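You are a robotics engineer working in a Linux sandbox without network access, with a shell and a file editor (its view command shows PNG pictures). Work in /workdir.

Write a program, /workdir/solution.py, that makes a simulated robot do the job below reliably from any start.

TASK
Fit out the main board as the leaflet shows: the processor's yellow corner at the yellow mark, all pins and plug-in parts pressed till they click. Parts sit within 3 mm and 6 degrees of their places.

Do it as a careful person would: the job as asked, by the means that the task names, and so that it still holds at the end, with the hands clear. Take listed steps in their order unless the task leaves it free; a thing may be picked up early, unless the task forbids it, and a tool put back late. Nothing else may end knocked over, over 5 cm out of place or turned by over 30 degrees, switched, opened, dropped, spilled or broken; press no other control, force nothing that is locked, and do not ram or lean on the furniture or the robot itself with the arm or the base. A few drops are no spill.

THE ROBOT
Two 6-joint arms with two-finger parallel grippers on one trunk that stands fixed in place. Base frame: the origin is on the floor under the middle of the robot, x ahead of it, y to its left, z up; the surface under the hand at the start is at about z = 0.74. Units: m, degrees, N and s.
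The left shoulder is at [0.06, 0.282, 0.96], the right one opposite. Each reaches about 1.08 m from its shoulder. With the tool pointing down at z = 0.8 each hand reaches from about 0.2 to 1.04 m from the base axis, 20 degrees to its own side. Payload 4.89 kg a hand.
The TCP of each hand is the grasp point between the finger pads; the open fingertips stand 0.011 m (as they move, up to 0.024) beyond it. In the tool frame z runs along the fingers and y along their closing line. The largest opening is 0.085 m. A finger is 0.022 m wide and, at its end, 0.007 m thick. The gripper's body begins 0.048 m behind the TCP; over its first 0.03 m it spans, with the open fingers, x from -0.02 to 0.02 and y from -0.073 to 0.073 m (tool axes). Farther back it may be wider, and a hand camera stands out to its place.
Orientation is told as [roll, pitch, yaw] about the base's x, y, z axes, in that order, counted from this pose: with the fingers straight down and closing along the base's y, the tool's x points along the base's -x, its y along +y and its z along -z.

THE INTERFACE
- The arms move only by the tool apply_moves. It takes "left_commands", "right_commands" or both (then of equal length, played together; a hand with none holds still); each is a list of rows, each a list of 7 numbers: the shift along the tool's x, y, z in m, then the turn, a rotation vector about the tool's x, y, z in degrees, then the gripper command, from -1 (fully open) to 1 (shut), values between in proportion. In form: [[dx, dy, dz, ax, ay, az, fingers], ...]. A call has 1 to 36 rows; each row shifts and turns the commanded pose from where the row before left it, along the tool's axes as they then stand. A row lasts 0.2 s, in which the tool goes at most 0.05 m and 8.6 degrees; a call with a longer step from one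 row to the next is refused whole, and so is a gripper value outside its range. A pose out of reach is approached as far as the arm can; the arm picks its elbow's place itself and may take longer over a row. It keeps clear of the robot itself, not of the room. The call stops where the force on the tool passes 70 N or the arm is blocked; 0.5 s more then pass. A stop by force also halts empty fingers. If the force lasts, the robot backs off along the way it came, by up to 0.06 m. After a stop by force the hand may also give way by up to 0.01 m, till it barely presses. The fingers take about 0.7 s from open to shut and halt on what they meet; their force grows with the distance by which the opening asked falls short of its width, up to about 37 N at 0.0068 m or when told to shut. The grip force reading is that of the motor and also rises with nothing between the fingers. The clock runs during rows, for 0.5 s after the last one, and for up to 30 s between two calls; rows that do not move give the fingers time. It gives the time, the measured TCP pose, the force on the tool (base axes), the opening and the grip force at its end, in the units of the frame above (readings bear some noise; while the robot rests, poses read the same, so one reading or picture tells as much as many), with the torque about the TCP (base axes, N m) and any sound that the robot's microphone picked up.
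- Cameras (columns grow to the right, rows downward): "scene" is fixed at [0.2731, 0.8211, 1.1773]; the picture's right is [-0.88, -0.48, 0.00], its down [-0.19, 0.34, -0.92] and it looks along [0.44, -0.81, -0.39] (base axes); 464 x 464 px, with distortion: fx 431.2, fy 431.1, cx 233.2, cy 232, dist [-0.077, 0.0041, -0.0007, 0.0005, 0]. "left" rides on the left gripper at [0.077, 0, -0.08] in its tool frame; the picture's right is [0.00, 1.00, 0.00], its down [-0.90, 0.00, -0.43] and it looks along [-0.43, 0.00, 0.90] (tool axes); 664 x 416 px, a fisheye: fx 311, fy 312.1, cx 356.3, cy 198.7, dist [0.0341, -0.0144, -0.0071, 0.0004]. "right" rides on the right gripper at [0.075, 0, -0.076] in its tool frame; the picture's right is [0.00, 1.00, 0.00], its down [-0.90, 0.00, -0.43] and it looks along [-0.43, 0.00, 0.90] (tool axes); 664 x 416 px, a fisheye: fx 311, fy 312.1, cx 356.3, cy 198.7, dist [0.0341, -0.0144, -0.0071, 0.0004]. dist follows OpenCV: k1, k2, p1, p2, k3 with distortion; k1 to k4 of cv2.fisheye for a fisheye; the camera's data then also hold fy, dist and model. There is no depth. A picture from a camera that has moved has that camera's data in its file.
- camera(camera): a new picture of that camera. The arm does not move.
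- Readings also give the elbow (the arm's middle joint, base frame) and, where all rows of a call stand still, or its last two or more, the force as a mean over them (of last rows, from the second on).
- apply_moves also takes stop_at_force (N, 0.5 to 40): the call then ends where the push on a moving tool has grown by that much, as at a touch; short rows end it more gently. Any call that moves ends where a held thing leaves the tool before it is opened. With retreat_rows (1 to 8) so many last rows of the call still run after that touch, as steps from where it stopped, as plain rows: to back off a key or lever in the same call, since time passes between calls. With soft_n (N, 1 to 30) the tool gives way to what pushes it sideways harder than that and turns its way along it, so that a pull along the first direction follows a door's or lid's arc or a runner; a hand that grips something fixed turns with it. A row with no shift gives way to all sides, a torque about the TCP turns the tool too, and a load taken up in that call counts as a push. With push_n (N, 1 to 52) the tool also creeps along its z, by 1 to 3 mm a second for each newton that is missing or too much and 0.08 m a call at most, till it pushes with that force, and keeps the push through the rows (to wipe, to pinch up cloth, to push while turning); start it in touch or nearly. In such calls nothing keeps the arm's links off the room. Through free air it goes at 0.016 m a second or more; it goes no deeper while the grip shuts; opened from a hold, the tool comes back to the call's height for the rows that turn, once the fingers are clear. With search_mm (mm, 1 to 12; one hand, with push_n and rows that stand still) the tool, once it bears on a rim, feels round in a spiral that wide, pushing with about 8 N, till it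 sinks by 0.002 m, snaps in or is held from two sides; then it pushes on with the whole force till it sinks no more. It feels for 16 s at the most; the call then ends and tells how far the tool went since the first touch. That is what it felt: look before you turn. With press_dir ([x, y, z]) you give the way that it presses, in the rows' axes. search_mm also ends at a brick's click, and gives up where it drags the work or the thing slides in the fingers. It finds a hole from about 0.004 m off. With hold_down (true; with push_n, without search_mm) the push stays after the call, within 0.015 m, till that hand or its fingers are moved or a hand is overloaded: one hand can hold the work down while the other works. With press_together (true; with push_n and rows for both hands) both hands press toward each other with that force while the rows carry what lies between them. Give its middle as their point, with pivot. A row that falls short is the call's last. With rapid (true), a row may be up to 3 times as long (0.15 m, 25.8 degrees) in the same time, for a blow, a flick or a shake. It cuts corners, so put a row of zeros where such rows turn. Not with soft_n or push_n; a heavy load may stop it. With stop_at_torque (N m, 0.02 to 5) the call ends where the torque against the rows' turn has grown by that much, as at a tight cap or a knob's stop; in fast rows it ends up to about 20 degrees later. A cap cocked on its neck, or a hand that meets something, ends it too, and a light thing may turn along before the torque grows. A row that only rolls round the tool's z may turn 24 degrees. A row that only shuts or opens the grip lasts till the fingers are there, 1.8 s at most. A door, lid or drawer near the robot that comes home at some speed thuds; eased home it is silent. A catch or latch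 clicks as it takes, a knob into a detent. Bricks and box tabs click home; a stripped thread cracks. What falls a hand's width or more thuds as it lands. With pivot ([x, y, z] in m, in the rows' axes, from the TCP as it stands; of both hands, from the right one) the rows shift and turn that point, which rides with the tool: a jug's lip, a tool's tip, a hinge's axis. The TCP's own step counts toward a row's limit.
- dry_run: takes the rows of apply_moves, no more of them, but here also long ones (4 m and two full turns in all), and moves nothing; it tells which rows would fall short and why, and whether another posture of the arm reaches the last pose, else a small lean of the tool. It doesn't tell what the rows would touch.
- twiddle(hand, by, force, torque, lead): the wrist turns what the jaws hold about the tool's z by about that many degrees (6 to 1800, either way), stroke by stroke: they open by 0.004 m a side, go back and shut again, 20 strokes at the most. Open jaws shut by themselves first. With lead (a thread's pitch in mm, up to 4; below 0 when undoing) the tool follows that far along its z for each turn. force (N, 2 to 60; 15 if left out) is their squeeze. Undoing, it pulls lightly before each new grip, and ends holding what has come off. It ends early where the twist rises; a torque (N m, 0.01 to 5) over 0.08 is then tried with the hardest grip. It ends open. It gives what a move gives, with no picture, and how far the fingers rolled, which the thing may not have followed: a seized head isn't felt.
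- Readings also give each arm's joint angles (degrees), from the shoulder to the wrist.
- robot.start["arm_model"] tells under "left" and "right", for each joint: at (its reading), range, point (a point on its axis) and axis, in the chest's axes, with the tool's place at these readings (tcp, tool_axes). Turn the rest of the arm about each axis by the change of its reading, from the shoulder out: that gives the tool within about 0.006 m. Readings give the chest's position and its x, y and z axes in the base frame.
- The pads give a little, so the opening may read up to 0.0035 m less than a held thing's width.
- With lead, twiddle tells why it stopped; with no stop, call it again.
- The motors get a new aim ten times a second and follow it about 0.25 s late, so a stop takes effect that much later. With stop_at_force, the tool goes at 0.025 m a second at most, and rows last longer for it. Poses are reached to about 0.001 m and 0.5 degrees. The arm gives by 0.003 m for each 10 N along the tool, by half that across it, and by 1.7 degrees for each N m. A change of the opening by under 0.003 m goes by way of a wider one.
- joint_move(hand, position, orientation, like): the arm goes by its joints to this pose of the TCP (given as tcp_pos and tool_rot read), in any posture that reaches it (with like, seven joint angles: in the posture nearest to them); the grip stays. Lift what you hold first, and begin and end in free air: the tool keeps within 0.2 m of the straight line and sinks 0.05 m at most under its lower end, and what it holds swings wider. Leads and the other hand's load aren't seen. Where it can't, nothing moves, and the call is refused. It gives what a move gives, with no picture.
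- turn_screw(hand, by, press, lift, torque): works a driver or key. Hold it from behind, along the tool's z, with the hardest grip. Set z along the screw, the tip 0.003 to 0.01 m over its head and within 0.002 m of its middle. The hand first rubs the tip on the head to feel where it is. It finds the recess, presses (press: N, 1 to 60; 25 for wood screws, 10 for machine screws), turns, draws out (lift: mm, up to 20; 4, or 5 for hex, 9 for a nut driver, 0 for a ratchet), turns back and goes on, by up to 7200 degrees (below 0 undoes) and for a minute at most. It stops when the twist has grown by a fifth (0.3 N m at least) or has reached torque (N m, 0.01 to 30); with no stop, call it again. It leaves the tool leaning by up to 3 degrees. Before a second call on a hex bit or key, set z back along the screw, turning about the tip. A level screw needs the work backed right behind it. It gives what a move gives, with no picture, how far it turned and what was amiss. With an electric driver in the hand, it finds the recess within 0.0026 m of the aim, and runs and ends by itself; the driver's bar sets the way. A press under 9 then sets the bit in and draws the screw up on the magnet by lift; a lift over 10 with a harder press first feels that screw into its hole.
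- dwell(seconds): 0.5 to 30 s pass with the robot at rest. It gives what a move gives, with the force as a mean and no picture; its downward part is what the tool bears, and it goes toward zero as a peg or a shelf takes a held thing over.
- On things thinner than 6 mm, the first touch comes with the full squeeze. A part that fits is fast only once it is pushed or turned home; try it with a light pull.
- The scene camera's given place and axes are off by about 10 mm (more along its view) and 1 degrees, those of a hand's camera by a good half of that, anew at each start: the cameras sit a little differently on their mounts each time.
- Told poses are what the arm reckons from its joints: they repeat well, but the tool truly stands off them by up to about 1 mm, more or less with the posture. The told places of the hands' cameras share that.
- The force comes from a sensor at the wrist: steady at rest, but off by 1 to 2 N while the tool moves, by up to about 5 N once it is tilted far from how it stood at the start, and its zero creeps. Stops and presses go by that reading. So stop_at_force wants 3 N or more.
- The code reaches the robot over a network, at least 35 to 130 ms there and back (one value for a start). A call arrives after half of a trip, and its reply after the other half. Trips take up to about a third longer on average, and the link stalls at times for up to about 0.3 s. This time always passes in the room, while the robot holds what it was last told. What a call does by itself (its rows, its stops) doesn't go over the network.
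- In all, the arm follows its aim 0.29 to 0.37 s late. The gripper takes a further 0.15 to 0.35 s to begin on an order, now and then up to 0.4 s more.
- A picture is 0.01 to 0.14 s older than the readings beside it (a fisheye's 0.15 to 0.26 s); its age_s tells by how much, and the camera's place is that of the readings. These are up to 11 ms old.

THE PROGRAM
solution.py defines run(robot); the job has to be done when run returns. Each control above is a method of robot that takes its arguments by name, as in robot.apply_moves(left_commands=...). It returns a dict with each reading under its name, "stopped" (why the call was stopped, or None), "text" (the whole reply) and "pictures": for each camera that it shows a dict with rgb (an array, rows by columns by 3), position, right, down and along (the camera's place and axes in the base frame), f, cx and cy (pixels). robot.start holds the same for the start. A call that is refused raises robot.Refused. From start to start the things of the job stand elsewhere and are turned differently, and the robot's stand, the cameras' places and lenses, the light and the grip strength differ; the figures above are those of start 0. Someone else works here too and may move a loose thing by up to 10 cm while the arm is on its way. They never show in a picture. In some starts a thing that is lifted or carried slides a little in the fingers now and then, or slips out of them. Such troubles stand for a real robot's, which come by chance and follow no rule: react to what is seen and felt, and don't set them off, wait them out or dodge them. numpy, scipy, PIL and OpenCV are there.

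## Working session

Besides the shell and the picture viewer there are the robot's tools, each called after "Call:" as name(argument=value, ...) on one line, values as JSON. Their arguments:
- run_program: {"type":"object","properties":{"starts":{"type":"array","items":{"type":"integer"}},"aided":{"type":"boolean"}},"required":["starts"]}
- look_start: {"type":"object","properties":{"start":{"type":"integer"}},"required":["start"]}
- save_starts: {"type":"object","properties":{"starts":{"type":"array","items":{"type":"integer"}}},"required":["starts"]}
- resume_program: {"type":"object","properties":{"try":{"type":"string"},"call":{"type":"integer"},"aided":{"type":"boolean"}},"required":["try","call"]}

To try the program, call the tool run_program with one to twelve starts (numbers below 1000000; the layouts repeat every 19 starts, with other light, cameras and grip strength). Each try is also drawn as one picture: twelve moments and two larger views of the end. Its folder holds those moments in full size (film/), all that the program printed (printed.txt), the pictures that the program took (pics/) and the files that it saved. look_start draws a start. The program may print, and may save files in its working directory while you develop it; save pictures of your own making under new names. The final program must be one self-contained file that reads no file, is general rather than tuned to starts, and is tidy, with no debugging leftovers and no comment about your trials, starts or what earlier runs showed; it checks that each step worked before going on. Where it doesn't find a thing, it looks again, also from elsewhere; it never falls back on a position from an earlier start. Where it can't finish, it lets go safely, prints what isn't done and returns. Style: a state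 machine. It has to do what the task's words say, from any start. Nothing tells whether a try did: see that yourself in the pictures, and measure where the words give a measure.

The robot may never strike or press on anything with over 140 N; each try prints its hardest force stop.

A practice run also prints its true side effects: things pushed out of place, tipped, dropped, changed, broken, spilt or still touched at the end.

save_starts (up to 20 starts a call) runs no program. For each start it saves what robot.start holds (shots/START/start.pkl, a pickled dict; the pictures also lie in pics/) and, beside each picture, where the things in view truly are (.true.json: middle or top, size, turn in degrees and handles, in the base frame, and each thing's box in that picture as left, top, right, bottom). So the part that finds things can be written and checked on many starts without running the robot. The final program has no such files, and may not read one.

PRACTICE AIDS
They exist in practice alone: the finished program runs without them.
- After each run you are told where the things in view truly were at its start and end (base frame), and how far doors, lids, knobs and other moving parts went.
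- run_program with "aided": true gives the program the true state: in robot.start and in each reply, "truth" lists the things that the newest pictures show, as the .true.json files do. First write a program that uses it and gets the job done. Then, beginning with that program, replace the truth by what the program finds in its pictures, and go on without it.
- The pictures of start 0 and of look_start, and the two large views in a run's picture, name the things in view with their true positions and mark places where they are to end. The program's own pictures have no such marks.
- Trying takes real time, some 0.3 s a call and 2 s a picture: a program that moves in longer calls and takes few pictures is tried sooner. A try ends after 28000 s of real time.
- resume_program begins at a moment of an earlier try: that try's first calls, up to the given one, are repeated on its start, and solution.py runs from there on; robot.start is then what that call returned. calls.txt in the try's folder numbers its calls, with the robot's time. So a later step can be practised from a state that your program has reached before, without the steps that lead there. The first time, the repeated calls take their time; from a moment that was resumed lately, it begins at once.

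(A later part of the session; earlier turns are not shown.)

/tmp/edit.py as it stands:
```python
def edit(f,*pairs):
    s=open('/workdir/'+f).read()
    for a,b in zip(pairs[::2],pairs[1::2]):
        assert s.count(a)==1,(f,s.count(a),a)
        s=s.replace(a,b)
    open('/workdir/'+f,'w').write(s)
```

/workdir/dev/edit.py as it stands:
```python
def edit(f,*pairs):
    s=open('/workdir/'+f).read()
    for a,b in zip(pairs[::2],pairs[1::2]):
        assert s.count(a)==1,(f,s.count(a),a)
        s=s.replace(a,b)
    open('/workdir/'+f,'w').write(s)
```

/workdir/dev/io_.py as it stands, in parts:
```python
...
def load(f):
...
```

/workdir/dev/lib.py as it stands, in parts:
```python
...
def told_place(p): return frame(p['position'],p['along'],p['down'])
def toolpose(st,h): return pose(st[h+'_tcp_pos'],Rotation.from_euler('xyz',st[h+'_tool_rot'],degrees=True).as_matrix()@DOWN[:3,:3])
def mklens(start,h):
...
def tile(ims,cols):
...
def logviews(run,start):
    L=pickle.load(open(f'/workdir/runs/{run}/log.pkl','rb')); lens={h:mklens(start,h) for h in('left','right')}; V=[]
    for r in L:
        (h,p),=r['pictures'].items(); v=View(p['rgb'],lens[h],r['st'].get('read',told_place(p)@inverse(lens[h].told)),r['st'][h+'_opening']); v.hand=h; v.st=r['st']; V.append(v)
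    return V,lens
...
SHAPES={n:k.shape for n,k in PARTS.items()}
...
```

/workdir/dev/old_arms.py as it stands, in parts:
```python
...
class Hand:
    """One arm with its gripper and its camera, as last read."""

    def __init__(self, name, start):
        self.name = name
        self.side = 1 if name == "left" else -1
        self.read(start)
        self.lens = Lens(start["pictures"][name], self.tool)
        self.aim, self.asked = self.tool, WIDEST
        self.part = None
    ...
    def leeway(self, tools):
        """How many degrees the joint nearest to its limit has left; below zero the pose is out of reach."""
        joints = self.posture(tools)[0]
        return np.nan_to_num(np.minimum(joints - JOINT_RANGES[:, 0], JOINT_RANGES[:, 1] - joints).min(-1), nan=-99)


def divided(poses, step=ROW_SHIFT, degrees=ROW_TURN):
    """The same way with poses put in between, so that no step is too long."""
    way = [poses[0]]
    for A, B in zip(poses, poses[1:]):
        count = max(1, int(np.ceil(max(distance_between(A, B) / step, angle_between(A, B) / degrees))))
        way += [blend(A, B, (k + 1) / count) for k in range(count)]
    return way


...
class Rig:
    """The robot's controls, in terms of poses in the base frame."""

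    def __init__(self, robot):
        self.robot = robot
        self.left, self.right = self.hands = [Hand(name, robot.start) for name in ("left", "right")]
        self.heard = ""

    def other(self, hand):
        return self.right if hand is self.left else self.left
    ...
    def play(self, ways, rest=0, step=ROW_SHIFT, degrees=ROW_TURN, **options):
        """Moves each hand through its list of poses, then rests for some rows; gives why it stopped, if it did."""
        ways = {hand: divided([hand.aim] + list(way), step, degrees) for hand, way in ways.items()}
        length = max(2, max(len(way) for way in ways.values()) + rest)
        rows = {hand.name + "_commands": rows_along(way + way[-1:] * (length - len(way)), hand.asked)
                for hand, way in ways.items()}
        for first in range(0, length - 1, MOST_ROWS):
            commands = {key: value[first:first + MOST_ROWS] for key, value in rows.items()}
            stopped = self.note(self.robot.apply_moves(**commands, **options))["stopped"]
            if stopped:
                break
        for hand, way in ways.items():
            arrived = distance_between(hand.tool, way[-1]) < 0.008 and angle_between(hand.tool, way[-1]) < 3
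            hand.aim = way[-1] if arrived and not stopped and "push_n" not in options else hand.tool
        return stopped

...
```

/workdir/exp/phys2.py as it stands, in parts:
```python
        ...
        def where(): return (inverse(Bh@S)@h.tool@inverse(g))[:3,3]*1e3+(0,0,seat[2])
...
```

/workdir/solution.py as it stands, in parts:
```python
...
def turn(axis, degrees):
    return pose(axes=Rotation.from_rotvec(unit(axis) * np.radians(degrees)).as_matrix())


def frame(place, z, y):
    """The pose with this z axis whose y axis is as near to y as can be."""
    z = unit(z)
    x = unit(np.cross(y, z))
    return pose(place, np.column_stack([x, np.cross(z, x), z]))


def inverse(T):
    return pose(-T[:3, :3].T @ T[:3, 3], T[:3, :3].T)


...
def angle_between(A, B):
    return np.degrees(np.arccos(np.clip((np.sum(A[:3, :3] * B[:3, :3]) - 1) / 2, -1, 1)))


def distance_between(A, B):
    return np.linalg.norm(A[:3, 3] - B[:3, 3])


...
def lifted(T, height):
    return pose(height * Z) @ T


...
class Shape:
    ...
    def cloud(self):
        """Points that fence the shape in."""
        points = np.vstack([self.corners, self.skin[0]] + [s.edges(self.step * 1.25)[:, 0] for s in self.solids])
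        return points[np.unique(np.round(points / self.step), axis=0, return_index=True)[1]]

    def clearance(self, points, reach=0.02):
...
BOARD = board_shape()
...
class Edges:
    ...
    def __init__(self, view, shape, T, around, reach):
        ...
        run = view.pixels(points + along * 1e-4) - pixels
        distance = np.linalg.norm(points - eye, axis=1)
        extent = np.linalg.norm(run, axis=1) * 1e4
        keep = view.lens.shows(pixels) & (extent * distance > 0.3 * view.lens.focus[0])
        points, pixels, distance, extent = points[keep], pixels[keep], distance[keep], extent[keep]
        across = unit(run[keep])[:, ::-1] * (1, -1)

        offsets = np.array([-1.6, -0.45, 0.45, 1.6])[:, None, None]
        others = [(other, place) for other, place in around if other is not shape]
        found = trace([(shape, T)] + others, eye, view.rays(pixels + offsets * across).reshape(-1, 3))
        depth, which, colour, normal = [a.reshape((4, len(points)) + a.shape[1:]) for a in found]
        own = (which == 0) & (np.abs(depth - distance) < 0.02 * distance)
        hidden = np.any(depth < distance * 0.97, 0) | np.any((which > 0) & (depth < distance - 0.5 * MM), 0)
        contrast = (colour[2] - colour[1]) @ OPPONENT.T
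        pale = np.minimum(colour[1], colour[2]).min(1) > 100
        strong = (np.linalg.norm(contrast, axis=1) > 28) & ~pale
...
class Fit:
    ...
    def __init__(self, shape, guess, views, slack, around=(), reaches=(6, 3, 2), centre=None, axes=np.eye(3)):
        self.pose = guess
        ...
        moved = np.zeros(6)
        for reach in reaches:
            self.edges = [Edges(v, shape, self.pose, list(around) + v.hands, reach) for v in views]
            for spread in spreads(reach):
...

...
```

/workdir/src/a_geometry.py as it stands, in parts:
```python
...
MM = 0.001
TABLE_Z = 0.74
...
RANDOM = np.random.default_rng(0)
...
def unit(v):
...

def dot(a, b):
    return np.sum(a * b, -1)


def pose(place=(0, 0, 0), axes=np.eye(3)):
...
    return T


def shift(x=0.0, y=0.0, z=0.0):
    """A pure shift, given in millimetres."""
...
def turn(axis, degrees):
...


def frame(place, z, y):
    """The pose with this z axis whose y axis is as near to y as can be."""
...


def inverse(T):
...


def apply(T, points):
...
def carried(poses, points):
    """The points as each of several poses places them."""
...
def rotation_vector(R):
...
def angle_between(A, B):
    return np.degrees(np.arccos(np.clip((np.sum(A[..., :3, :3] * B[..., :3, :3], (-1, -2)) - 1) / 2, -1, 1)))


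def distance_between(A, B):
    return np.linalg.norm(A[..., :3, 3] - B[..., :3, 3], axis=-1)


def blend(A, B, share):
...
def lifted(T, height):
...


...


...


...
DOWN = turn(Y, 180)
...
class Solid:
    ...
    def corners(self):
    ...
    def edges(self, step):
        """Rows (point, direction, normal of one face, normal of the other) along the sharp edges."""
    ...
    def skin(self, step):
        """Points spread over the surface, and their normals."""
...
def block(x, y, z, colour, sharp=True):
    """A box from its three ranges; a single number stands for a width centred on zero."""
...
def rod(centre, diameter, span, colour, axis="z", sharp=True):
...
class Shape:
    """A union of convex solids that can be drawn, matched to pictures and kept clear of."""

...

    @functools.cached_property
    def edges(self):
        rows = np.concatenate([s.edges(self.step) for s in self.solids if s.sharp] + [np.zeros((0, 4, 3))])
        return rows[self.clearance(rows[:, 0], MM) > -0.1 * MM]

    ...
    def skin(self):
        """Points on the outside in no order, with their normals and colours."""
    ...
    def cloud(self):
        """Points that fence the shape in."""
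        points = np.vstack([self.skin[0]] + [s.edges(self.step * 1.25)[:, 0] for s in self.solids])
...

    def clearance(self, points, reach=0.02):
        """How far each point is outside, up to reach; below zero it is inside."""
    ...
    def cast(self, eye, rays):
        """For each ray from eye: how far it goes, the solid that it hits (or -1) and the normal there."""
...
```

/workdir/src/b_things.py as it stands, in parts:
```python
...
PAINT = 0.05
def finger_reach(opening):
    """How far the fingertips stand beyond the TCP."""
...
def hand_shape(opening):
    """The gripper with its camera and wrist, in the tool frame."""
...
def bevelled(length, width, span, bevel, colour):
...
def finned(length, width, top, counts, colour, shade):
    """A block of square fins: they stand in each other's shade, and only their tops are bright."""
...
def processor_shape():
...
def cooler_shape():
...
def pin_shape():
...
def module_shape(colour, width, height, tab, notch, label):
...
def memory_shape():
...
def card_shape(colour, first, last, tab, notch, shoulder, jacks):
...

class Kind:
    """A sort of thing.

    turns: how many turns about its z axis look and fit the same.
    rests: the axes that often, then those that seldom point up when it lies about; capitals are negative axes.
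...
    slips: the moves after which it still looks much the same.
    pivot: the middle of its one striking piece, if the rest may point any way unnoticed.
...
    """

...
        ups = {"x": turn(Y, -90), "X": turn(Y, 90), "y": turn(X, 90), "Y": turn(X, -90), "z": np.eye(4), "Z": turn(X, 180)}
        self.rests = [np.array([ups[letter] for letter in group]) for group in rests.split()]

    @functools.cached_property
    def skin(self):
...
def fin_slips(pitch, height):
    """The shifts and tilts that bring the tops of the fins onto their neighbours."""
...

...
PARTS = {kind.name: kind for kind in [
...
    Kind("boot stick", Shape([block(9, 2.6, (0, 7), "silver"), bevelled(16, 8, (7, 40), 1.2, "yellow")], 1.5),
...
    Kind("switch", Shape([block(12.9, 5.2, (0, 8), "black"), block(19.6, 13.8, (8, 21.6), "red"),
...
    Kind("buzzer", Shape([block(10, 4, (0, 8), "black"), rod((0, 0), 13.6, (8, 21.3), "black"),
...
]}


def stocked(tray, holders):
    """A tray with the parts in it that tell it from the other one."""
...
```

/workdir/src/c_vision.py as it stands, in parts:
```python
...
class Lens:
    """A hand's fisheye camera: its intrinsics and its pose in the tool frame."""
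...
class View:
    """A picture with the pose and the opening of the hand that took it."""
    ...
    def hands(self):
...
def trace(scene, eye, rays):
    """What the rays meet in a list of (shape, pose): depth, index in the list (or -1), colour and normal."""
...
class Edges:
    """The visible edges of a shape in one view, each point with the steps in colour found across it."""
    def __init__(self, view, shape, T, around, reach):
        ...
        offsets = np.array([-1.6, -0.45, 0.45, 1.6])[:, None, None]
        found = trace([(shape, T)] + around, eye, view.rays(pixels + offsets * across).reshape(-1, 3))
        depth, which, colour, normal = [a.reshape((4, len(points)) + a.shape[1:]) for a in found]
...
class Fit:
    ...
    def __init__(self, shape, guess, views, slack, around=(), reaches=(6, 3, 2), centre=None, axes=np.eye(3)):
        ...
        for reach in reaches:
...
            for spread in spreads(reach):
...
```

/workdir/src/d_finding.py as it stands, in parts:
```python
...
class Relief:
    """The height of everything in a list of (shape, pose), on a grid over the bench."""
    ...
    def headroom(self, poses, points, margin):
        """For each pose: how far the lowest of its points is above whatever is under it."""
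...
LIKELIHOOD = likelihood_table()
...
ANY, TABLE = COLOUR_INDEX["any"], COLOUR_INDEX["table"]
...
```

```bash
cd /workdir && cp src/e_arms.py dev/old_arms.py && cat > /tmp/e.py <<'E'
exec(open('/workdir/dev/edit.py').read())
edit('src/a_geometry.py',
'''def pose(place=(0, 0, 0), axes=np.eye(3)):
    T = np.eye(4)
    T[:3, :3], T[:3, 3] = axes, place
    return T
''','''def dot(a, b):
    return np.sum(a * b, -1)


def pose(place=(0, 0, 0), axes=np.eye(3)):
    T = np.zeros(np.broadcast_shapes(np.shape(place)[:-1], axes.shape[:-2]) + (4, 4))
    T[..., :3, :3], T[..., :3, 3], T[..., 3, 3] = axes, place, 1
    return T
''',
'''    return pose(axes=Rotation.from_rotvec(unit(axis) * np.radians(degrees)).as_matrix())''',
'''    return pose(axes=Rotation.from_rotvec(np.multiply.outer(np.radians(degrees), unit(axis))).as_matrix())''',
'''    z = unit(z)
    x = unit(np.cross(y, z))
    return pose(place, np.column_stack([x, np.cross(z, x), z]))
''','''    x, z = np.broadcast_arrays(unit(np.cross(y, z)), unit(z))
    return pose(place, np.stack([x, np.cross(z, x), z], -1))
''',
'''    return pose(-T[:3, :3].T @ T[:3, 3], T[:3, :3].T)''','''    back = T[..., :3, :3].swapaxes(-1, -2)
    return pose(-(back @ T[..., :3, 3:])[..., 0], back)''',
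'''np.sum(A[:3, :3] * B[:3, :3]) - 1''','''np.sum(A[..., :3, :3] * B[..., :3, :3], (-1, -2)) - 1''',
'''np.linalg.norm(A[:3, 3] - B[:3, 3])''','''np.linalg.norm(A[..., :3, 3] - B[..., :3, 3], axis=-1)''',
'''    return pose(height * Z) @ T
''','''    return pose(np.multiply.outer(height, Z)) @ T


def backed(tool, length):
    """The tool drawn back along its fingers."""
    return tool @ pose(np.multiply.outer(length, -Z))


def thinned(points, step):
    """One point for each cube of this size."""
    return points[np.unique(np.round(points / step), axis=0, return_index=True)[1]]
''',
'''        return points[np.unique(np.round(points / self.step), axis=0, return_index=True)[1]]
''','''        return np.vstack([self.corners, thinned(points, self.step)])
''','np.vstack([self.corners, self.skin[0]] + [s.edges','np.vstack([self.skin[0]] + [s.edges')
edit('src/c_vision.py',
'''        others = [(other, place) for other, place in around if other is not shape]
        found = trace([(shape, T)] + others,''','''        found = trace([(shape, T)] + around,''',
'''            self.edges = [Edges(v, shape, self.pose, list(around) + v.hands, reach) for v in views]''',
'''            self.edges = [Edges(view, shape, self.pose, [*around, *(hand for hand in view.hands if hand[0] is not shape)],
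                                reach) for view in views]''')
edit('src/d_finding.py','YAWS = np.array([turn(Z, yaw) for yaw in range(0, 360, 5)])','YAWS = turn(Z, np.arange(0, 360, 5))')
E
python3 /tmp/e.py
cat > src/e_arms.py <<'E'


# ---------------------------------------------------------------- the arms

WIDEST, EMPTY = 0.085, 0.7 * MM
SHOULDER, TRUNK_RADIUS = np.array([0.06, -0.42, 0.96]), 0.15
UPPER_ARM, FOREARM, WRIST_OFFSET, WRIST_LINK, TOOL_LENGTH = 0.425, 0.392, 0.134, 0.1, 0.242
JOINT_RANGES = np.array([(-60, 100), (-40, 85), (12, 158), (-60, 267), (14, 166), (-172, 172)])
ROW_SHIFT, ROW_TURN, MOST_ROWS = 0.045, 8.3, 36


class Setback(Exception):
    """A step did not go as planned."""


class Slipped(Setback):
    """A part has left the fingers."""


@functools.lru_cache(maxsize=128)
def hand_points(millimetres):
    """Points that fence in a gripper with this opening: close-set ones on the fingers, and wide-set ones behind."""
    opening = millimetres * MM
    solids, border = hand_shape(opening).solids, finger_reach(opening) - 30 * MM
    clouds = []
    for step, chosen in ((3 * MM, solids[:3] + solids[8:11]), (9 * MM, solids)):
        points = [np.vstack([s.corners(), s.edges(step)[:, 0], s.skin(1.3 * step)[0]]) for s in chosen]
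        clouds.append(np.vstack([p[np.argsort(-np.abs(p).sum(1))] for p in points]))
    fingers, body = clouds[0][clouds[0][:, 2] > border], clouds[1][(clouds[1][:, 2] <= border) & (clouds[1][:, 2] > -0.17)]
    return thinned(fingers, 3 * MM).astype(np.float32), thinned(body, 10 * MM).astype(np.float32)


class Hand:
    """One arm with its gripper and its camera, as last read."""

    def __init__(self, name, start):
        self.name = name
        self.side = 1 if name == "left" else -1
        self.mirror = np.array([1, -self.side, 1])
        self.home = pose((0.42, 0.5 * self.side, 1.0)) @ DOWN
        self.read(start)
        self.lens = Lens(start["pictures"][name], self.pose)
        self.asked, self.load = WIDEST, None

    def read(self, reply):
        tilt = Rotation.from_euler("xyz", reply[self.name + "_tool_rot"], degrees=True).as_matrix()
        self.pose = pose(reply[self.name + "_tcp_pos"], tilt @ DOWN[:3, :3])
        self.opening = round(float(np.clip(reply[self.name + "_opening"], 0, WIDEST)), 4)

    def joints(self, tools):
        """The joint angles for tool poses; NaN where they are out of reach."""
        tool_x, tool_z, place = [tools[..., :3, column] * self.mirror for column in (0, 2, 3)]
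        wrist = place - TOOL_LENGTH * tool_z - SHOULDER
        with np.errstate(invalid="ignore"):
            swing = np.arctan2(wrist[..., 1], wrist[..., 0]) \
                - np.arcsin(WRIST_OFFSET / np.hypot(wrist[..., 0], wrist[..., 1]))
            ahead = np.stack([np.cos(swing), np.sin(swing), 0 * swing], -1)
            across = np.cross(Z, ahead)
            strut = unit(np.cross(tool_z, across))
            heel = wrist - WRIST_LINK * strut
            far, high = dot(heel, ahead), heel[..., 2]
            bend = np.arccos((far ** 2 + high ** 2 - UPPER_ARM ** 2 - FOREARM ** 2) / (2 * UPPER_ARM * FOREARM))
            lean = np.arctan2(far, high) - np.arctan2(FOREARM * np.sin(bend), UPPER_ARM + FOREARM * np.cos(bend))
            return np.degrees(np.stack([
                swing, lean, bend, lean + bend + np.arctan2(strut[..., 2], dot(strut, ahead)),
                np.arccos(dot(tool_z, across)), np.arctan2(dot(np.cross(-strut, tool_x), tool_z), dot(-strut, tool_x))], -1))

    def posture(self, joints):
        """For joint angles: the tool's pose, and the centres and radii of balls that fill the arm."""
        swing, lean, bend, nod, flex, roll = np.moveaxis(np.radians(joints)[..., None], -2, 0)
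        ahead = np.cos(swing) * X + np.sin(swing) * Y
        across = np.cross(Z, ahead)
        elbow = SHOULDER + UPPER_ARM * (np.sin(lean) * ahead + np.cos(lean) * Z)
        heel = elbow + FOREARM * (np.sin(lean + bend) * ahead + np.cos(lean + bend) * Z) + WRIST_OFFSET * across
        strut = np.cos(nod - lean - bend) * ahead + np.sin(nod - lean - bend) * Z
        tool_z = np.cos(flex) * across + np.sin(flex) * np.cross(across, strut)
        tool_x = -np.cos(roll) * strut - np.sin(roll) * np.cross(tool_z, strut)
        wrist = heel + WRIST_LINK * strut
        place = wrist + TOOL_LENGTH * tool_z
        limbs = [(SHOULDER + WRIST_OFFSET * across, elbow + WRIST_OFFSET * across, 0.065, 6),
                 (elbow, heel - WRIST_OFFSET * across, 0.055, 8),
                 (heel - 0.15 * across, heel, 0.054, 4), (heel - 0.02 * strut, wrist, 0.054, 3),
                 (wrist - 0.02 * tool_z, place - 0.125 * tool_z, 0.048, 4)]
        centres = [(a + (b - a) * share) * self.mirror for a, b, _, count in limbs for share in np.linspace(0, 1, count)]
        tool_x, tool_z, place = tool_x * self.mirror, tool_z * self.mirror, place * self.mirror
        return frame(place, tool_z, np.cross(tool_z, tool_x)), np.stack(centres, -2), \
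            np.concatenate([[radius] * count for _, _, radius, count in limbs])

    def arm(self, tools):
        return self.posture(self.joints(tools))[1:]

    def balls(self, tools):
        """The centres and radii of balls that fill the arm, the gripper and its load."""
        half, tip = max(self.opening, self.asked) / MM / 2, finger_reach(self.opening) / MM
        own = [(0, 0, -80, 48), (79, 0, -93, 26), (55, 0, -115, 22), (-43, 0, -102, 29)] \
            + [(0, side * (half + out), tip - back, radius) for side in (-1, 1) for out, back, radius in ((14, 48, 27), (5, 14, 18))]
        own = np.array(own) * MM
        if self.load:
            own = np.vstack([own, np.r_[apply(self.load.local, self.load.shape.middle), self.load.shape.radius]])
        centres, radii = self.arm(tools)
        return np.concatenate([centres, carried(tools, own[:, :3])], -2), np.r_[radii, own[:, 3]]

    def outline(self):
        """Points that roughly fence in the gripper and its load, in the tool frame."""
        points = [p for opening in (self.opening, self.asked) for p in hand_points(round(opening / MM))]
        if self.load:
            points.append(apply(self.load.local, self.load.shape.cloud))
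        points = np.vstack(points)
        return thinned(points[np.argsort(-points[:, 2])], 14 * MM)

    def leeway(self, tools):
        """How many degrees the joint nearest to its limit has left; below zero the pose is out of reach."""
        joints = self.joints(tools)
        left = np.minimum(joints - JOINT_RANGES[:, 0], JOINT_RANGES[:, 1] - joints).min(-1)
        ends = carried(tools, np.array([(0, 0, -TOOL_LENGTH), (0, 0, 0), (0.06, 0, -0.09)]))
        return np.where(np.hypot(ends[..., 0], ends[..., 1]).min(-1) > TRUNK_RADIUS + 0.06, np.nan_to_num(left, nan=-99), -99)


def gap_between(one, other):
    """The least distance between two sets of balls."""
    (A, a), (B, b) = one, other
    squares = dot(A, A)[..., None] + dot(B, B)[..., None, :] - 2 * A @ B.swapaxes(-1, -2)
    return np.nan_to_num(np.min(np.sqrt(np.abs(squares)) - a[:, None] - b, (-1, -2)), nan=-1)


def divided(poses, step):
    """The same way with poses put in between, so that no step is too long."""
    way = [poses[0]]
    for A, B in zip(poses, poses[1:]):
        count = max(1, int(np.ceil(max(distance_between(A, B) / step, angle_between(A, B) / ROW_TURN))))
        way += [blend(A, B, (k + 1) / count) for k in range(count)]
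    return way


class Rig:
    """The robot's controls, in terms of poses in the base frame."""

    def __init__(self, robot):
        self.robot = robot
        self.hands = [Hand(name, robot.start) for name in ("left", "right")]
        self.clicked = False

    def other(self, hand):
        return self.hands[hand is self.hands[0]]

    def play(self, hand, way, rest=1, step=ROW_SHIFT, **options):
        """Moves a hand through a list of poses and rests for some rows; gives why it stopped, if it did."""
        way = divided([hand.pose, *way], step)
        steps = [inverse(A) @ B for A, B in zip(way, way[1:])] + [np.eye(4)] * rest
        fingers = float(np.clip(1 - 2 * hand.asked / WIDEST, -1, 1))
        rows = [[*map(float, T[:3, 3]), *map(float, np.degrees(rotation_vector(T))), fingers] for T in steps]
        opening, stopped = hand.opening, None
        for first in range(0, len(rows), MOST_ROWS):
            stopped = self.send(hand, rows[first:first + MOST_ROWS], **options)
            if stopped:
                break
        if hand.load and hand.opening < opening - 0.5 * MM:
            self.send(hand, [[0.0] * 6 + [fingers]] * 4)
        for one in self.hands:
            if one.load and one.opening < EMPTY:
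                raise Slipped(f"the {one.load.kind.name} slipped out of the fingers")
        return stopped

    def send(self, hand, rows, **options):
        try:
            reply = self.robot.apply_moves(**{hand.name + "_commands": rows}, **options)
        except self.robot.Refused as refusal:
            raise Setback(f"a move was refused: {refusal}") from None
        for one in self.hands:
            one.read(reply)
        for sound in re.findall(r"\b(snap|click|pop)", " ".join(re.findall(r"heard:.*", reply["text"]))):
            self.clicked = sound != "pop"
        return reply["stopped"]

    def move(self, hand, way, rest=1, step=ROW_SHIFT):
        """A move through free air, which has to arrive."""
        stopped = self.play(hand, way, rest, step)
        if stopped or distance_between(hand.pose, way[-1]) > 0.012 or angle_between(hand.pose, way[-1]) > 4:
            raise Setback(f"the {hand.name} hand fell short: {stopped}")

    def feel(self, hand, way, force, step=0.005):
        """A move that ends at a touch; gives by how much it fell short."""
        self.play(hand, way, step=step, stop_at_force=force)
        return distance_between(hand.pose, way[-1])

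    def push(self, hand, direction, force, rows, **options):
        along = [float(share) for share in direction @ hand.pose[:3, :3]]
        self.play(hand, [], rows, push_n=force, press_dir=along, **options)

    def open_to(self, hand, opening):
        hand.asked = min(opening, WIDEST)
        self.play(hand, [], rest=3)

    def picture(self, hand):
        other = self.other(hand)
        rgb = self.robot.camera(camera=hand.name)["pictures"][hand.name]["rgb"]
        return View(rgb, hand.lens, hand.pose, hand.opening, [(hand_shape(other.opening), other.pose)])
E
cat > src/f_plans.py <<'E'


# ---------------------------------------------------------------- ways through the air

def arm_room(hand, tools, relief):
    """How far the arm stays above the things on the bench."""
    centres, radii = hand.arm(tools)
    centres = np.nan_to_num(centres)
    return np.min(centres[..., 2] - 0.8 * radii - relief.height(centres, 30), -1)


def strain(leeway):
    """The cost of a pose near the end of an arm's reach."""
    return np.where(leeway > 3, 3 * np.clip(1 - leeway / 20, 0, 1), np.inf)


def swept(hand, poses):
    """The way through some poses on which each joint turns evenly, in steps of one row."""
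    way, joints = [poses[0]], hand.joints(np.array(poses))
    for first, last in zip(joints, joints[1:]):
        fine = hand.posture(np.linspace(first, last, 121))[0]
        rows = np.maximum(distance_between(fine[1:], fine[:-1]) / ROW_SHIFT, angle_between(fine[1:], fine[:-1]) / ROW_TURN)
        rows = np.r_[0, np.cumsum(rows)]
        shares = np.interp(np.linspace(0, rows[-1], int(rows[-1] * 1.05) + 2), rows, np.linspace(0, 1, 121))
        way += list(hand.posture(first + shares[1:, None] * (last - first))[0])
    return way


def route(hand, goal, relief, other):
    """A way to goal that rises straight up, keeps clear of all, and comes straight down; or None."""
    points, obstacle = hand.outline(), other.balls(other.pose)
    ends = np.array([hand.pose, goal])
    least_gap = min(0.02, gap_between(hand.balls(ends), obstacle).min() - 3 * MM)
    lowest = carried(ends, points)[..., 2].min(1) - TABLE_Z
    needed = np.maximum(0.012 - relief.headroom(ends, points, 8), 0)
    near_by = pose((0.42, 0.15 * hand.side, 1.0)) @ DOWN
    for detour, level in itertools.product(([], [near_by], [hand.home]), (0, 0.04, 0.06, 0.08, 0.11, 0.15, 0.2, 0.28)):
        tops = []
        for end, height in zip(ends, np.maximum(needed, level - lowest)):
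            rising = lifted(end, np.linspace(0, height, 12))
            tops.append(rising[np.cumprod(hand.leeway(rising[1:]) > 0).sum()])
        if np.isnan(hand.joints(np.array(tops))).any():
            return None
        over = np.array(swept(hand, [tops[0], *detour, tops[1]]))
        way = np.array(divided([ends[0], tops[0]], 0.03)[1:] + list(over[1:]) + divided([tops[1], ends[1]], 0.025)[1:])
        between = np.concatenate([over, [blend(A, B, 0.5) for A, B in zip(over, over[1:])]])
        if relief.headroom(between, points, 7).min() > 0.006 and arm_room(hand, over, relief).min() > 0.005 \
                and hand.leeway(over).min() > -20 and gap_between(hand.balls(way), obstacle).min() > least_gap:
            moving = (distance_between(way[1:], way[:-1]) > 1e-5) | (angle_between(way[1:], way[:-1]) > 0.01)
            return list(way[np.r_[distance_between(way[0], hand.pose) > 1e-5, moving]]) or [goal]
    return None


def viewpoints(hand, target, distance, elevation, relief, obstacle, near, unlike=(), subject=None, scene=()):
    """Tool poses from which a hand's camera sees a point, the best first.

    They are near to the tool pose near, and look from other sides than the eyes in unlike do.
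    subject holds points and normals that should not be hidden by the scene.
    """
    count = 6000
    azimuth = RANDOM.uniform(0, 2 * np.pi, count)
    rise = np.clip(elevation + RANDOM.normal(size=count) * 14, 18, 90)
    reach, offset = RANDOM.uniform(0.95, 1.35, count), RANDOM.normal(size=(count, 2)).clip(-2, 2)
    outward = np.column_stack([np.cos(azimuth), np.sin(azimuth), np.tan(np.radians(rise - 1e-3))])
    outward = unit(outward)
    rays = hand.lens.rays(hand.lens.centre + (0, -45) + offset * (60, 28))
    tools = frame(target + outward * (distance * reach)[:, None], -outward, RANDOM.normal(size=(count, 3))) \
        @ inverse(hand.lens.mount @ frame(np.zeros(3), rays, Y))
    turning = np.nan_to_num(np.abs(hand.joints(tools) - hand.joints(near)))
    cost = strain(hand.leeway(tools)) + ((rise - elevation) / 16) ** 2 + 4 * reach + 0.25 * dot(offset, offset) \
        + turning.max(1) / 70 + turning.sum(1) / 300
    for eye in unlike:
        cost += 6 * dot(outward, unit(eye - target)) ** 4
    order = np.argsort(cost)[:min(900, np.isfinite(cost).sum())]
    order = order[gap_between(hand.balls(tools[order]), obstacle) > 0.025]
    order = order[(relief.headroom(tools[order], hand.outline(), 8) > 0.02) & (arm_room(hand, tools[order], relief) > 0.02)]
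    order = order[:40]
    for index in order if subject else []:
        cost[index] += 8 * hidden_share((tools[index] @ hand.lens.mount)[:3, 3], *subject, scene)
    return tools[order[np.argsort(cost[order])]]


def hidden_share(eye, points, normals, scene):
    facing = np.maximum(dot(unit(eye - points), normals), 0) + 1e-6
    hidden = trace(scene, eye, unit(points - eye))[0] < np.linalg.norm(points - eye, axis=1) - MM
    return np.average(hidden, weights=facing)


# ---------------------------------------------------------------- ways to hold a part

GRIP = np.dtype([("tool", float, (4, 4)), ("width", float), ("depth", float), ("risk", float), ("lever", float),
                 ("gap", float), ("shortfall", float), ("cost", float)])
TIP_DEPTHS = np.array([3, 4.5, 6, 8, 10.5, 13, 16, 19.5, 23, 27, 32]) * MM
# From tight to roomy: the gap between an open finger and the part, the margin round it in cells, and the cost.
ROOMS = [(2.5 * MM, 1, 4.0), (4 * MM, 2, 1.5), (6.5 * MM, 3, 0.0)]
STEEPEST = 58
HAND_OVER_COST = 6.0


def pinches(shape, axes, faces):
    """The grips with the fingers along these axes; faces holds (x, z, least y, greatest y) across the shape."""
    x, y, z = apply(inverse(axes), shape.cloud).T
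    step = max(3 * MM, shape.radius / 11)
    for offset in np.arange(np.ceil((x.min() - 6 * MM) / step), (x.max() + 6 * MM) / step) * step:
        strip = np.abs(x - offset) < 12.2 * MM
        top = z[np.abs(x - offset) < 21 * MM].min()
        tips = z[strip].min() + TIP_DEPTHS
        tips = tips[(tips < top + 34 * MM) & (tips < z[strip].max() + 4 * MM)]
        between = z[strip] < tips[:, None] + 1.2 * MM
        lows, highs = np.where(between, y[strip], 1).min(1), np.where(between, y[strip], -1).max(1)
        under = faces[np.abs(faces[:, 0] - offset) < 9.8 * MM]
        for tip, low, high in zip(tips, lows, highs):
            touch = under[(under[:, 1] < tip - 1.2 * MM) & (under[:, 2] < low + 0.35 * MM) & (under[:, 3] > high - 0.35 * MM), :2]
            if len(touch) > 3 and high - low < WIDEST - 6 * MM:
                centre, spread = touch.mean(0), np.sqrt(touch.var(0).sum())
                if spread > 1.8 * MM and tip - centre[1] < 18 * MM:
                    risk = (8 * MM + 0.25 * np.linalg.norm(centre)) / spread + 5 * MM / (tip - touch[:, 1].min()) \
                        + abs(centre[0] - offset) / 0.008 + max(0, tip - centre[1] - 9 * MM) / 0.004
                    middle = apply(axes, (centre[0], (low + high) / 2, centre[1]))
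                    tool = axes @ pose((offset, (low + high) / 2, tip - finger_reach(high - low)))
                    yield tool, high - low, tip - top, risk, np.hypot(*middle[:2]), 0, 0, 0


@functools.cache
def grips_of(kind):
    """All the ways in which the fingers can hold a part; tool is the tool's pose in the part's frame."""
    shape, rows, far = kind.shape, [], 100.0
    span = np.arange(-shape.radius, shape.radius, max(0.7 * MM, shape.radius / 45))
    grid = np.stack(np.meshgrid(span, [0.0], span), -1).reshape(-1, 3)
    for closing in kind.closings:
        base = frame(shape.middle, Z if abs(closing[2]) < 0.5 else X, closing)
        low, high = [side * (far - shape.cast(apply(base, side * far * Y), unit(grid - side * far * Y) @ base[:3, :3].T)[0])
                     for side in (-1, 1)]
        hit = np.isfinite(low) & np.isfinite(high)
        for R in turn(Y, np.arange(0, 360, 15)):
            rows += pinches(shape, base @ R, np.column_stack([(grid[hit] @ R[:3, :3])[:, ::2], low[hit], high[hit]]))
    grips = np.array(rows * 2, GRIP)
    grips["tool"][len(rows):] = grips["tool"][len(rows):] @ turn(Z, 180)
    return grips


def with_twins(kind, grips):
    """The grips once for each twin of the part."""
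    twins = np.tile(grips, (len(kind.twins), 1))
    twins["tool"] = kind.twins[:, None] @ grips["tool"]
    return twins


def hand_room(tools, opening, relief, margin):
    """How far a gripper stays above the things on the bench."""
    fingers, body = hand_points(round(opening / MM))
    tools = tools.astype(np.float32)
    return np.minimum(relief.headroom(tools, fingers, margin), relief.headroom(tools, body, margin + 2) - 4 * MM)


def rated(hand, grips, T, relief, allowance=0.0):
    """The grips with their cost and gap for a part at T, and by how much, up to allowance, the hand has to stay higher."""
    grips = grips.copy()
    flat = grips.reshape(-1)
    tools = T @ flat["tool"]
    tilt, slope = np.degrees(np.arccos(np.clip(-tools[:, 2, 2], -1, 1))), np.abs(tools[:, 2, 1])
    cost = (tilt / 28) ** 2 + 20 * slope ** 2
    alive = np.nonzero((tilt < STEEPEST) & (slope < 0.45))[0]
    clear = backed(tools[alive], flat["depth"][alive] + 0.012)
    cost[alive] += strain(np.minimum(hand.leeway(tools[alive]), hand.leeway(lifted(clear, 0.03))))
    alive = alive[np.isfinite(cost[alive]) & (arm_room(hand, tools[alive], relief) > 0.01)]
    flat["cost"] = np.inf
    for gap, margin, price in ROOMS:
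        room = np.full(len(flat), -np.inf)
        for width in np.unique(np.round(flat["width"][alive], 3)):
            group = alive[np.round(flat["width"][alive], 3) == width]
            room[group] = np.inf if width + 2 * gap < WIDEST + MM else -np.inf
            for opening, share in ((width + 2 * gap, 0), (width, 0), (width + 2 * gap, 0.6), (width + 2 * gap, 1.3)):
                group = group[room[group] > 0.5 * MM - allowance]
                poses = backed(tools[group], flat["depth"][group] * share)
                room[group] = np.minimum(room[group], hand_room(poses, min(opening, WIDEST), relief, margin))
        alive = alive[room[alive] > 0.5 * MM - allowance]
        shortfall = np.maximum(0.5 * MM - room[alive], 0)
        total = cost[alive] + price + 2.5 * np.clip(1 - room[alive] / (3 * MM), 0, 1) + (shortfall > 0) * 2 + shortfall / (2 * MM)
        better = total < flat["cost"][alive]
        for field, values in (("cost", total), ("shortfall", shortfall), ("gap", 0 * total + gap)):
            flat[field][alive[better]] = values[better]
    return grips


def pickings(hand, kind, T, relief):
    """The grips by which a hand can take a part that lies at T; one row for each twin."""
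    grips = rated(hand, with_twins(kind, grips_of(kind)), T, relief)
    grips["cost"] += grips["risk"]
    return grips


def seatings(hand, kind, grips, seat, relief):
    """For each grip, the twin of it by which a hand can best bring a part to its seat."""
    twins = rated(hand, with_twins(kind, grips), seat, relief, kind.allowance)
    tools = seat @ twins["tool"]
    twins["cost"] += twins["risk"] / 2 + twins["lever"] / (5 * MM) + 1.5 * np.maximum(-tools[..., 2, 0], 0)
    return twins[twins["cost"].argmin(0), np.arange(len(grips))]


def varied(grips, count):
    """The cheapest grips, leaving out those much like a cheaper one."""
    grips = grips[np.isfinite(grips["cost"])]
    grips, chosen = grips[np.argsort(grips["cost"])], []
    while len(grips) and len(chosen) < count:
        chosen.append(grips[0])
        best = grips["tool"][0]
        grips = grips[(distance_between(grips["tool"], best) > 4 * MM) | (angle_between(grips["tool"], best) > 20)]
    return np.array(chosen, GRIP)


def hands_apart(tool, opening, others, other_opening, sparse=1):
    """For each of the other tool poses: how far that gripper stays from this one."""
    points = carried(inverse(tool) @ others, np.vstack(hand_points(round(other_opening / MM)))[::sparse])
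    near = hand_shape(round(opening, 3)).clearance(points.reshape(-1, 3), 0.008)
    return near.reshape(points.shape[:-1]).min(-1)


def hand_over_room(given, taken):
    """How far the grippers stay apart while one comes and shuts, and the other opens and leaves."""
    rooms = []
    for still, moving in ((given, taken), (taken, given)):
        way = backed(moving["tool"], np.array([0, 0.01, 0.02, 0.035, 0.055, 0.08]))
        rooms += [hands_apart(still["tool"], still["width"], way, min(moving["width"] + 2 * PASSING_GAP, WIDEST)).min(),
                  hands_apart(still["tool"], still["width"], way[:1], moving["width"]).min()]
    return min(rooms)


PASSING_GAP, LEAST_PASSING_ROOM = 5 * MM, 2.5 * MM
MEETING_POSES = np.array([pose(place) @ turn(Z, yaw) @ turn(Y, pitch) @ turn(X, roll) @ DOWN
                          for place in itertools.product((0.42, 0.54), (-0.08, 0.08), (0.86, 0.94))
                          for yaw in range(-40, 41, 20) for pitch in range(-60, 41, 20) for roll in range(-30, 31, 15)])


def meeting(giver, taker, given, taken, relief):
    """Where a part should be while it changes hands, or None."""
    first, second = given["tool"], taken["tool"]
    middle = frame((first[:3, 3] + second[:3, 3]) / 2, first[:3, 2] + second[:3, 2] + 0.05 * first[:3, 0],
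                   (second[:3, 2] - first[:3, 2]) * giver.side)
    poses = MEETING_POSES @ inverse(middle)
    cost = 8 * poses[:, 2, 3] + angle_between(MEETING_POSES, DOWN) / 60
    for hand, tool in ((giver, first), (taker, second)):
        cost += strain(np.minimum(hand.leeway(poses @ tool), hand.leeway(backed(poses @ tool, 0.1))))
    for T in poses[np.argsort(cost)[:min(60, np.isfinite(cost).sum())]]:
        rooms = [min(arm_room(hand, T @ tool, relief), hand_room((T @ tool)[None], WIDEST, relief, 8)[0] - 0.03)
                 for hand, tool in ((giver, first), (taker, second))]
        if min(rooms) > 0.02 and gap_between(giver.arm(T @ first), taker.arm(T @ second)) > 0.025:
            return T
    return None


class Plan:
    """How a part is taken and, if it has to change hands, where and by which grip."""

    def __init__(self, hand, grip, cost, taken=None, meeting_pose=None):
        self.hand, self.grip, self.cost, self.taken, self.meeting = hand, grip, cost, taken, meeting_pose


def hand_over_plan(giver, taker, kind, picks, seats, relief):
    """The cheapest way to pass a part from one of the picking grips to one of the seating grips, or None."""
    takes = varied(with_twins(kind, seats)[::max(1, len(kind.twins) // 4)].ravel(), 160)
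    pairs = []
    for given in varied(picks.ravel(), 40):
        if len(pairs) > 30 and given["cost"] + takes["cost"][0] > sorted(pair[0] for pair in pairs)[10]:
            break
        room = np.full(len(takes), -1.0)
        for width in np.unique(np.round(takes["width"], 3)):
            group = (np.round(takes["width"], 3) == width) & (takes["tool"][:, :3, 2] @ given["tool"][:3, 2] < 0.6)
            room[group] = hands_apart(given["tool"], given["width"], takes["tool"][group], width + 2 * PASSING_GAP, 6)
        cost = np.where(room > LEAST_PASSING_ROOM, given["cost"] + takes["cost"] + (8 * MM - room) / (1.5 * MM), np.inf)
        pairs += [(cost[k], given, takes[k]) for k in np.argsort(cost)[:5] if np.isfinite(cost[k])]
    best = None
    for least, given, taken in sorted(pairs, key=lambda pair: pair[0])[:60]:
        if best and least + HAND_OVER_COST > best.cost:
            break
        room = hand_over_room(given, taken)
        cost = given["cost"] + taken["cost"] + (8 * MM - room) / (1.5 * MM) + HAND_OVER_COST
        if room > LEAST_PASSING_ROOM and (best is None or cost < best.cost):
            T = meeting(giver, taker, given, taken, relief)
            best = best if T is None else Plan(giver, given, cost, taken, T)
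    return best


def best_plan(hands, kind, picks, seats, relief):
    """The cheapest plan, or None; picks and seats hold the rated grips of each hand."""
    plans = []
    for hand, pick in picks.items():
        cost = pick["cost"] + seats[hand]["cost"]
        index = np.unravel_index(cost.argmin(), cost.shape)
        if np.isfinite(cost[index]):
            plans.append(Plan(hand, pick[index], cost[index]))
    for giver, taker in itertools.permutations(hands):
        least = picks[giver]["cost"].min() + seats[taker]["cost"].min() + HAND_OVER_COST if giver in picks else np.inf
        if least < min([plan.cost for plan in plans], default=np.inf):
            plans += filter(None, [hand_over_plan(giver, taker, kind, picks[giver], seats[taker], relief)])
    return min(plans, key=lambda plan: plan.cost, default=None)
E
python3 - <<'E'
exec(open('/workdir/dev/edit.py').read())
s=open('/workdir/src/b_things.py').read()
a=s.index('class Kind:'); b=s.index('    @functools.cached_property\n    def skin(self):\n        """The surface that can')
s=s[:a]+'''class Kind:
    """A sort of thing.

    turns: how many turns about its z axis look and fit the same.
    rests: the axes that often, then those that seldom point up when it lies about; capitals are negative axes.
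    entry: how many mm its foot sinks into its place on the board.
    push: the force in N that surely makes it click, or 0 where it is only laid down.
    slips: the moves after which it still looks much the same.
    pivot: the middle of its one striking piece, if the rest may point any way unnoticed.
    closings: the lines along which the fingers may squeeze it.
    button: the width in mm of a button on top, which is not to be pressed.
    """

    def __init__(self, name, shape, turns=1, rests="z", entry=0.0, push=20.0, slips=(), pivot=None, closings=(X, Y, Z),
                 button=0.0):
        self.name, self.shape, self.entry, self.push, self.button = name, shape, entry * MM, push, button * MM
        self.flat, self.slips, self.pivot, self.closings = rests == "z", slips, pivot, closings
        self.allowance = max(self.entry - 4 * MM, 0) if push else 5.5 * MM
        self.twins = turn(Z, np.arange(turns) * 360 / turns)
        ups = {"x": turn(Y, -90), "X": turn(Y, 90), "y": turn(X, 90), "Y": turn(X, -90), "z": np.eye(4), "Z": turn(X, 180)}
        self.rests = [np.array([ups[letter] for letter in group]) for group in rests.split()]

'''+s[b:]
a=s.index('PARTS = {'); b=s.index('def stocked(')
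s=s[:a]+'''HALF_TURN = [turn(Z, 180)]
SOUND_JACKS = [(13, 16, (15 + 12.3 * k, 26 + 12.3 * k), shade) for k, shade in enumerate(("pink", "lime", "sky"))]
PARTS = {kind.name: kind for kind in [
    Kind("sound card", card_shape("red", -41, 57, 80, 24, 9, SOUND_JACKS), 1, "zxX yZ", 8.6),
    Kind("network card", card_shape("blue", -45, 29, 20, 4.5, 9, [(13, 16, (16, 34.3), "silver")]), 1, "zxX YZ", 8.1),
    Kind("memory card", memory_shape(), 1, "z yY", 5.1, slips=HALF_TURN),
    Kind("processor", processor_shape(), 1, "z Z", 3, 0, turn(Z, [90, 180, 270]), closings=(X, Y)),
    Kind("boot stick", Shape([block(9, 2.6, (0, 7), "silver"), bevelled(16, 8, (7, 40), 1.2, "yellow")], 1.5),
         2, "zy xZ", 6.9),
    Kind("disk module", module_shape("purple", 24, 40, 14, 3, (25.5, 35)), 1, "zyY xX", 6.4, slips=HALF_TURN),
    Kind("security module", module_shape("teal", 20, 28, 16, -3, (14.5, 24)), 1, "zyY xX", 6.4, slips=HALF_TURN),
    Kind("narrow heat sink", Shape(finned(14, 50, 22, (3, 10), "gold", "brass")), 2, "z xZ", 2.9, slips=fin_slips(5.5, 22)),
    Kind("square heat sink", Shape(finned(28, 28, 20, (6, 6), "gold", "brass")), 4, "z xZ", 2.9, slips=fin_slips(5.1, 20),
         closings=(X, Z)),
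    Kind("switch", Shape([block(12.9, 5.2, (0, 8), "black"), block(19.6, 13.8, (8, 21.6), "red"),
                          rod((0, 0), 9, (21.6, 23.5), "silver")], 1.5), 2, "zxy Z", 7.4, closings=(X, Y), button=9),
    Kind("cooler", cooler_shape(), 4, "z Zx", 5.3, 0, fin_slips(5.3, 34), closings=(X,)),
    Kind("push pin", pin_shape(), 12, "zx Z", 13, 30, pivot=34.3 * Z, closings=(X,)),
    Kind("coin cell", Shape([rod((0, 10), 20, (-1.6, 1.6), "silver", "y")], 1.5), 2, "zy", 9.7),
    Kind("buzzer", Shape([block(10, 4, (0, 8), "black"), rod((0, 0), 13.6, (8, 21.3), "black"),
                          rod((0, 0), 3, (21.3, 21.3 + PAINT), "silver")], 1.5), 2, "zxy Z", 7.2,
         slips=turn(Z, [20, -20, 45, 90, -45]), closings=turn(Z, np.arange(0, 180, 30))[:, :3, 0]),
]}


'''+s[b:].replace('slips=[turn(Z, 180)]','slips=HALF_TURN')
open('/workdir/src/b_things.py','w').write(s)
s=open('/workdir/src/d_finding.py').read().replace('kind.sure','SURE').replace('FAIR = 0.42','SURE, FAIR, FAINT = 0.55, 0.42, 0.28')
open('/workdir/src/d_finding.py','w').write(s)
E
cat > /tmp/t.py <<'E'
exec(open('/workdir/dev/lib.py').read())
st=pickle.load(open('/workdir/shots/0/start.pkl','rb')); H=[Hand(n,st) for n in('left','right')]
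for h in H:
    T=pose((0.6,0.1,0.85))@turn((1,2,3),40)@DOWN; print(np.abs(h.posture(h.joints(T))[0]-T).max(),h.joints(h.pose),st[h.name+'_joint angles'])
print([len(p) for p in hand_points(20)],len(H[0].outline()))
for n,k in PARTS.items():
    t=time.time(); g=grips_of(k); print(n,len(g),'%.1fs'%(time.time()-t),np.unique(np.round(g['width']*1e3)),'%.1f'%g['risk'].min())
E
python3 /tmp/t.py
```

```text
1.6657786261475849e-12 [  0.05   4.84 107.86 112.7   90.     0.05] [0.0, 4.8, 0.0, 107.9, 112.7, 90.0, 0.0]
1.6658896484500474e-12 [ 17.33  10.05  96.31 106.36  90.    17.33] [17.3, 10.1, 0.0, 96.3, 106.3, 90.0, 17.3]
[596, 627] 340
sound card 8270 0.3s [ 1.  2.  3.  7. 14. 16. 17. 18. 36. 52. 56.] 1.8
network card 9260 0.3s [ 0.  1.  2.  3.  7. 14. 16. 17. 18. 47. 52. 56. 75.] 1.9
memory card 7498 0.2s [ 1.  3.  4. 29. 31.] 1.5
processor 4580 0.1s [37.] 1.7
boot stick 9034 0.3s [ 3.  8. 16. 40.] 1.5
disk module 10648 0.4s [ 2.  6. 24. 33. 40.] 1.5
security module 8502 0.3s [ 2.  6. 20. 28.] 1.5
narrow heat sink 17188 0.6s [14. 22. 50.] 1.5
square heat sink 11656 0.4s [20. 28.] 1.5
switch 6918 0.2s [ 5. 13. 14. 20.] 1.6
cooler 2262 0.2s [50.] 1.7
push pin 1652 0.1s [ 4.  9. 13.] 2.9
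coin cell 4056 0.2s [3.] 1.6
buzzer 8432 0.3s [ 4. 10. 13. 14.] 2.7
```

```bash
cd /workdir && python3 - <<'E'
exec(open('/workdir/dev/edit.py').read())
edit('src/f_plans.py','len(touch) > 3 and high - low < WIDEST - 6 * MM','len(touch) > 3 and 1.2 * MM < high - low < WIDEST - 6 * MM','spread > 1.8 * MM','spread > 1.1 * MM')
E
cat > dev/plans.py <<'E'
exec(open('/workdir/dev/lib.py').read())
st=pickle.load(open('/workdir/shots/0/start.pkl','rb')); H=[Hand(n,st) for n in('left','right')]
def desc(g,T):
    t=T@g['tool']; tip=apply(g['tool'],(0,0,finger_reach(g['width'])))*1e3
    return 'w%.0f tip(%.0f,%.0f,%.0f) t%.0f%s g%.1f s%.1f c%.1f'%(g['width']*1e3,*tip,np.degrees(np.arccos(min(1,-t[2,2]))),'u' if t[2,0]<-0.2 else '',g['gap']*1e3,g['shortfall']*1e3,g['cost'])
for s in map(int,[a for a in sys.argv[1:] if a!='-v']):
    r=pickle.load(open(f'/workdir/dev/layout{s}.pkl','rb')); B=r['board']; t00=time.time()
    fixed=[(ROOM,r['room']),(LEAFLET,r['leaflet']),(BOARD,B),(TRAYS[0],r['trays'][0]),(TRAYS[1],r['trays'][1])]
    loose=[[n,T] for n,T,m in r['parts'] if m>0.25]; out=[]
    for name,xyz in STEPS:
        k=PARTS[name]; seat=B@shift(*xyz); best=None; t0=time.time(); seats=None
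        for th in [l for l in loose if l[0]==name]:
            rel=Relief(fixed+[(SHAPES[l[0]],l[1]) for l in loose if l is not th])
            if seats is None: seats={h:seatings(h,k,grips_of(k),seat,rel) for h in H}
            picks={h:pickings(h,k,th[1],rel) for h in H}
            p=best_plan(H,k,picks,seats,rel)
            if best is None or p and (best[0] is None or p.cost<best[0].cost): best=(p,th,picks)
        if best is None: out.append(name+' MISSING'); continue
        p,th,picks=best
        if p is None: txt='%s NOPLAN pick %.1f seat %.1f'%(name,min(x['cost'].min() for x in picks.values()),min(x['cost'].min() for x in seats.values()))
        else:
            txt='%s %s %.1f [%s]'%(name,p.hand.name[0],p.cost,desc(p.grip,th[1]))
            if p.taken is not None: txt+=' HO [%s] room %.1f'%(desc(p.taken,seat),hand_over_room(p.grip,p.taken)*1e3)
            else:
                g=p.grip.copy().reshape(1); txt+=' -> [%s]'%desc(seatings(p.hand,k,g,seat,rel)[0],seat)
        if '-v' in sys.argv: print('  ',txt,'%.1fs'%(time.time()-t0))
        elif p is None: out.append(txt)
        elif p.cost>13 or p.taken is not None: out.append('%s %.0f%s'%(name,p.cost,'H' if p.taken is not None else ''))
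        loose=[l for l in loose if l is not th]; fixed.append((k.shape,seat))
    print(s,'%.0fs'%(time.time()-t00),'; '.join(out),flush=True)
E
python3 dev/plans.py -v 1
```

```text
   processor l 12.0 [w37 tip(0,-4,-3) t13 g6.5 s0.0 c2.8] -> [w37 tip(0,-4,-3) t15 g6.5 s5.3 c9.2] 1.4s
   cooler r 2.7 [w50 tip(0,0,18) t5 g6.5 s0.0 c1.8] -> [w50 tip(0,0,18) t0 g6.5 s0.0 c0.9] 8.5s
   push pin l 4.5 [w13 tip(-0,0,26) t0 g6.5 s0.0 c3.0] -> [w13 tip(-0,-0,26) t0 g6.5 s0.0 c1.5] 14.2s
   push pin l 14.8 [w9 tip(-1,-1,12) t6 g6.5 s0.0 c6.1] HO [w13 tip(3,1,31) t0 g6.5 s0.0 c2.7] room 8.0 6.6s
   push pin l 17.9 [w9 tip(-1,0,11) t22 g6.5 s0.0 c8.5] HO [w13 tip(-9,0,33) t15 g6.5 s0.0 c2.9] room 7.3 5.7s
   push pin NOPLAN pick inf seat 1.5 4.3s
   narrow heat sink l 3.0 [w14 tip(0,0,9) t9 g6.5 s0.0 c2.1] -> [w14 tip(-0,-0,9) t0 g6.5 s0.0 c0.9] 5.3s
   square heat sink l 3.0 [w28 tip(0,-0,10) t1 g6.5 s0.0 c2.0] -> [w28 tip(-0,0,10) t0 g6.5 s0.0 c1.0] 7.3s
   switch r 3.7 [w20 tip(0,-0,11) t3 g6.5 s0.0 c2.4] -> [w20 tip(0,-0,11) t0 g6.5 s0.0 c1.2] 4.3s
   buzzer l 7.4 [w14 tip(8,4,11) t2 g6.5 s0.0 c4.9] -> [w14 tip(-8,-4,11) t0 g6.5 s0.0 c2.5] 6.0s
   coin cell l 4.9 [w3 tip(-0,0,14) t1 g6.5 s0.0 c3.3] -> [w3 tip(0,-0,14) t0 g6.5 s0.0 c1.6] 2.1s
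   disk module l 2.9 [w6 tip(-0,-0,24) t1 g6.5 s0.0 c1.9] -> [w6 tip(-0,-0,24) t0 g6.5 s0.0 c1.0] 4.5s
   boot stick r 3.8 [w16 tip(0,0,20) t1 g6.5 s0.0 c2.5] -> [w16 tip(-0,-0,20) t0 g6.5 s0.0 c1.3] 7.1s
   security module l 5.5 [w6 tip(-0,-0,20) t1 g6.5 s0.0 c2.5] -> [w6 tip(-0,-0,20) t0 g4.0 s0.0 c3.1] 2.1s
   memory card l 2.3 [w3 tip(0,-0,12) t1 g6.5 s0.0 c1.6] -> [w3 tip(0,-0,12) t0 g6.5 s0.0 c0.8] 3.5s
   memory card l 6.3 [w3 tip(0,-0,12) t1 g6.5 s0.0 c1.6] -> [w3 tip(0,-0,12) t0 g2.5 s0.0 c4.8] 1.8s
   sound card l 12.6 [w56 tip(4,32,28) t7 g6.5 s0.0 c4.8] HO [w2 tip(0,-2,45) t0 g6.5 s0.0 c1.8] room 8.0 2.1s
   network card l 12.4 [w47 tip(2,-30,32) t10 g6.5 s0.0 c4.8] HO [w2 tip(0,2,45) t0 g6.5 s0.0 c1.6] room 8.0 2.6s
1 89s 
```

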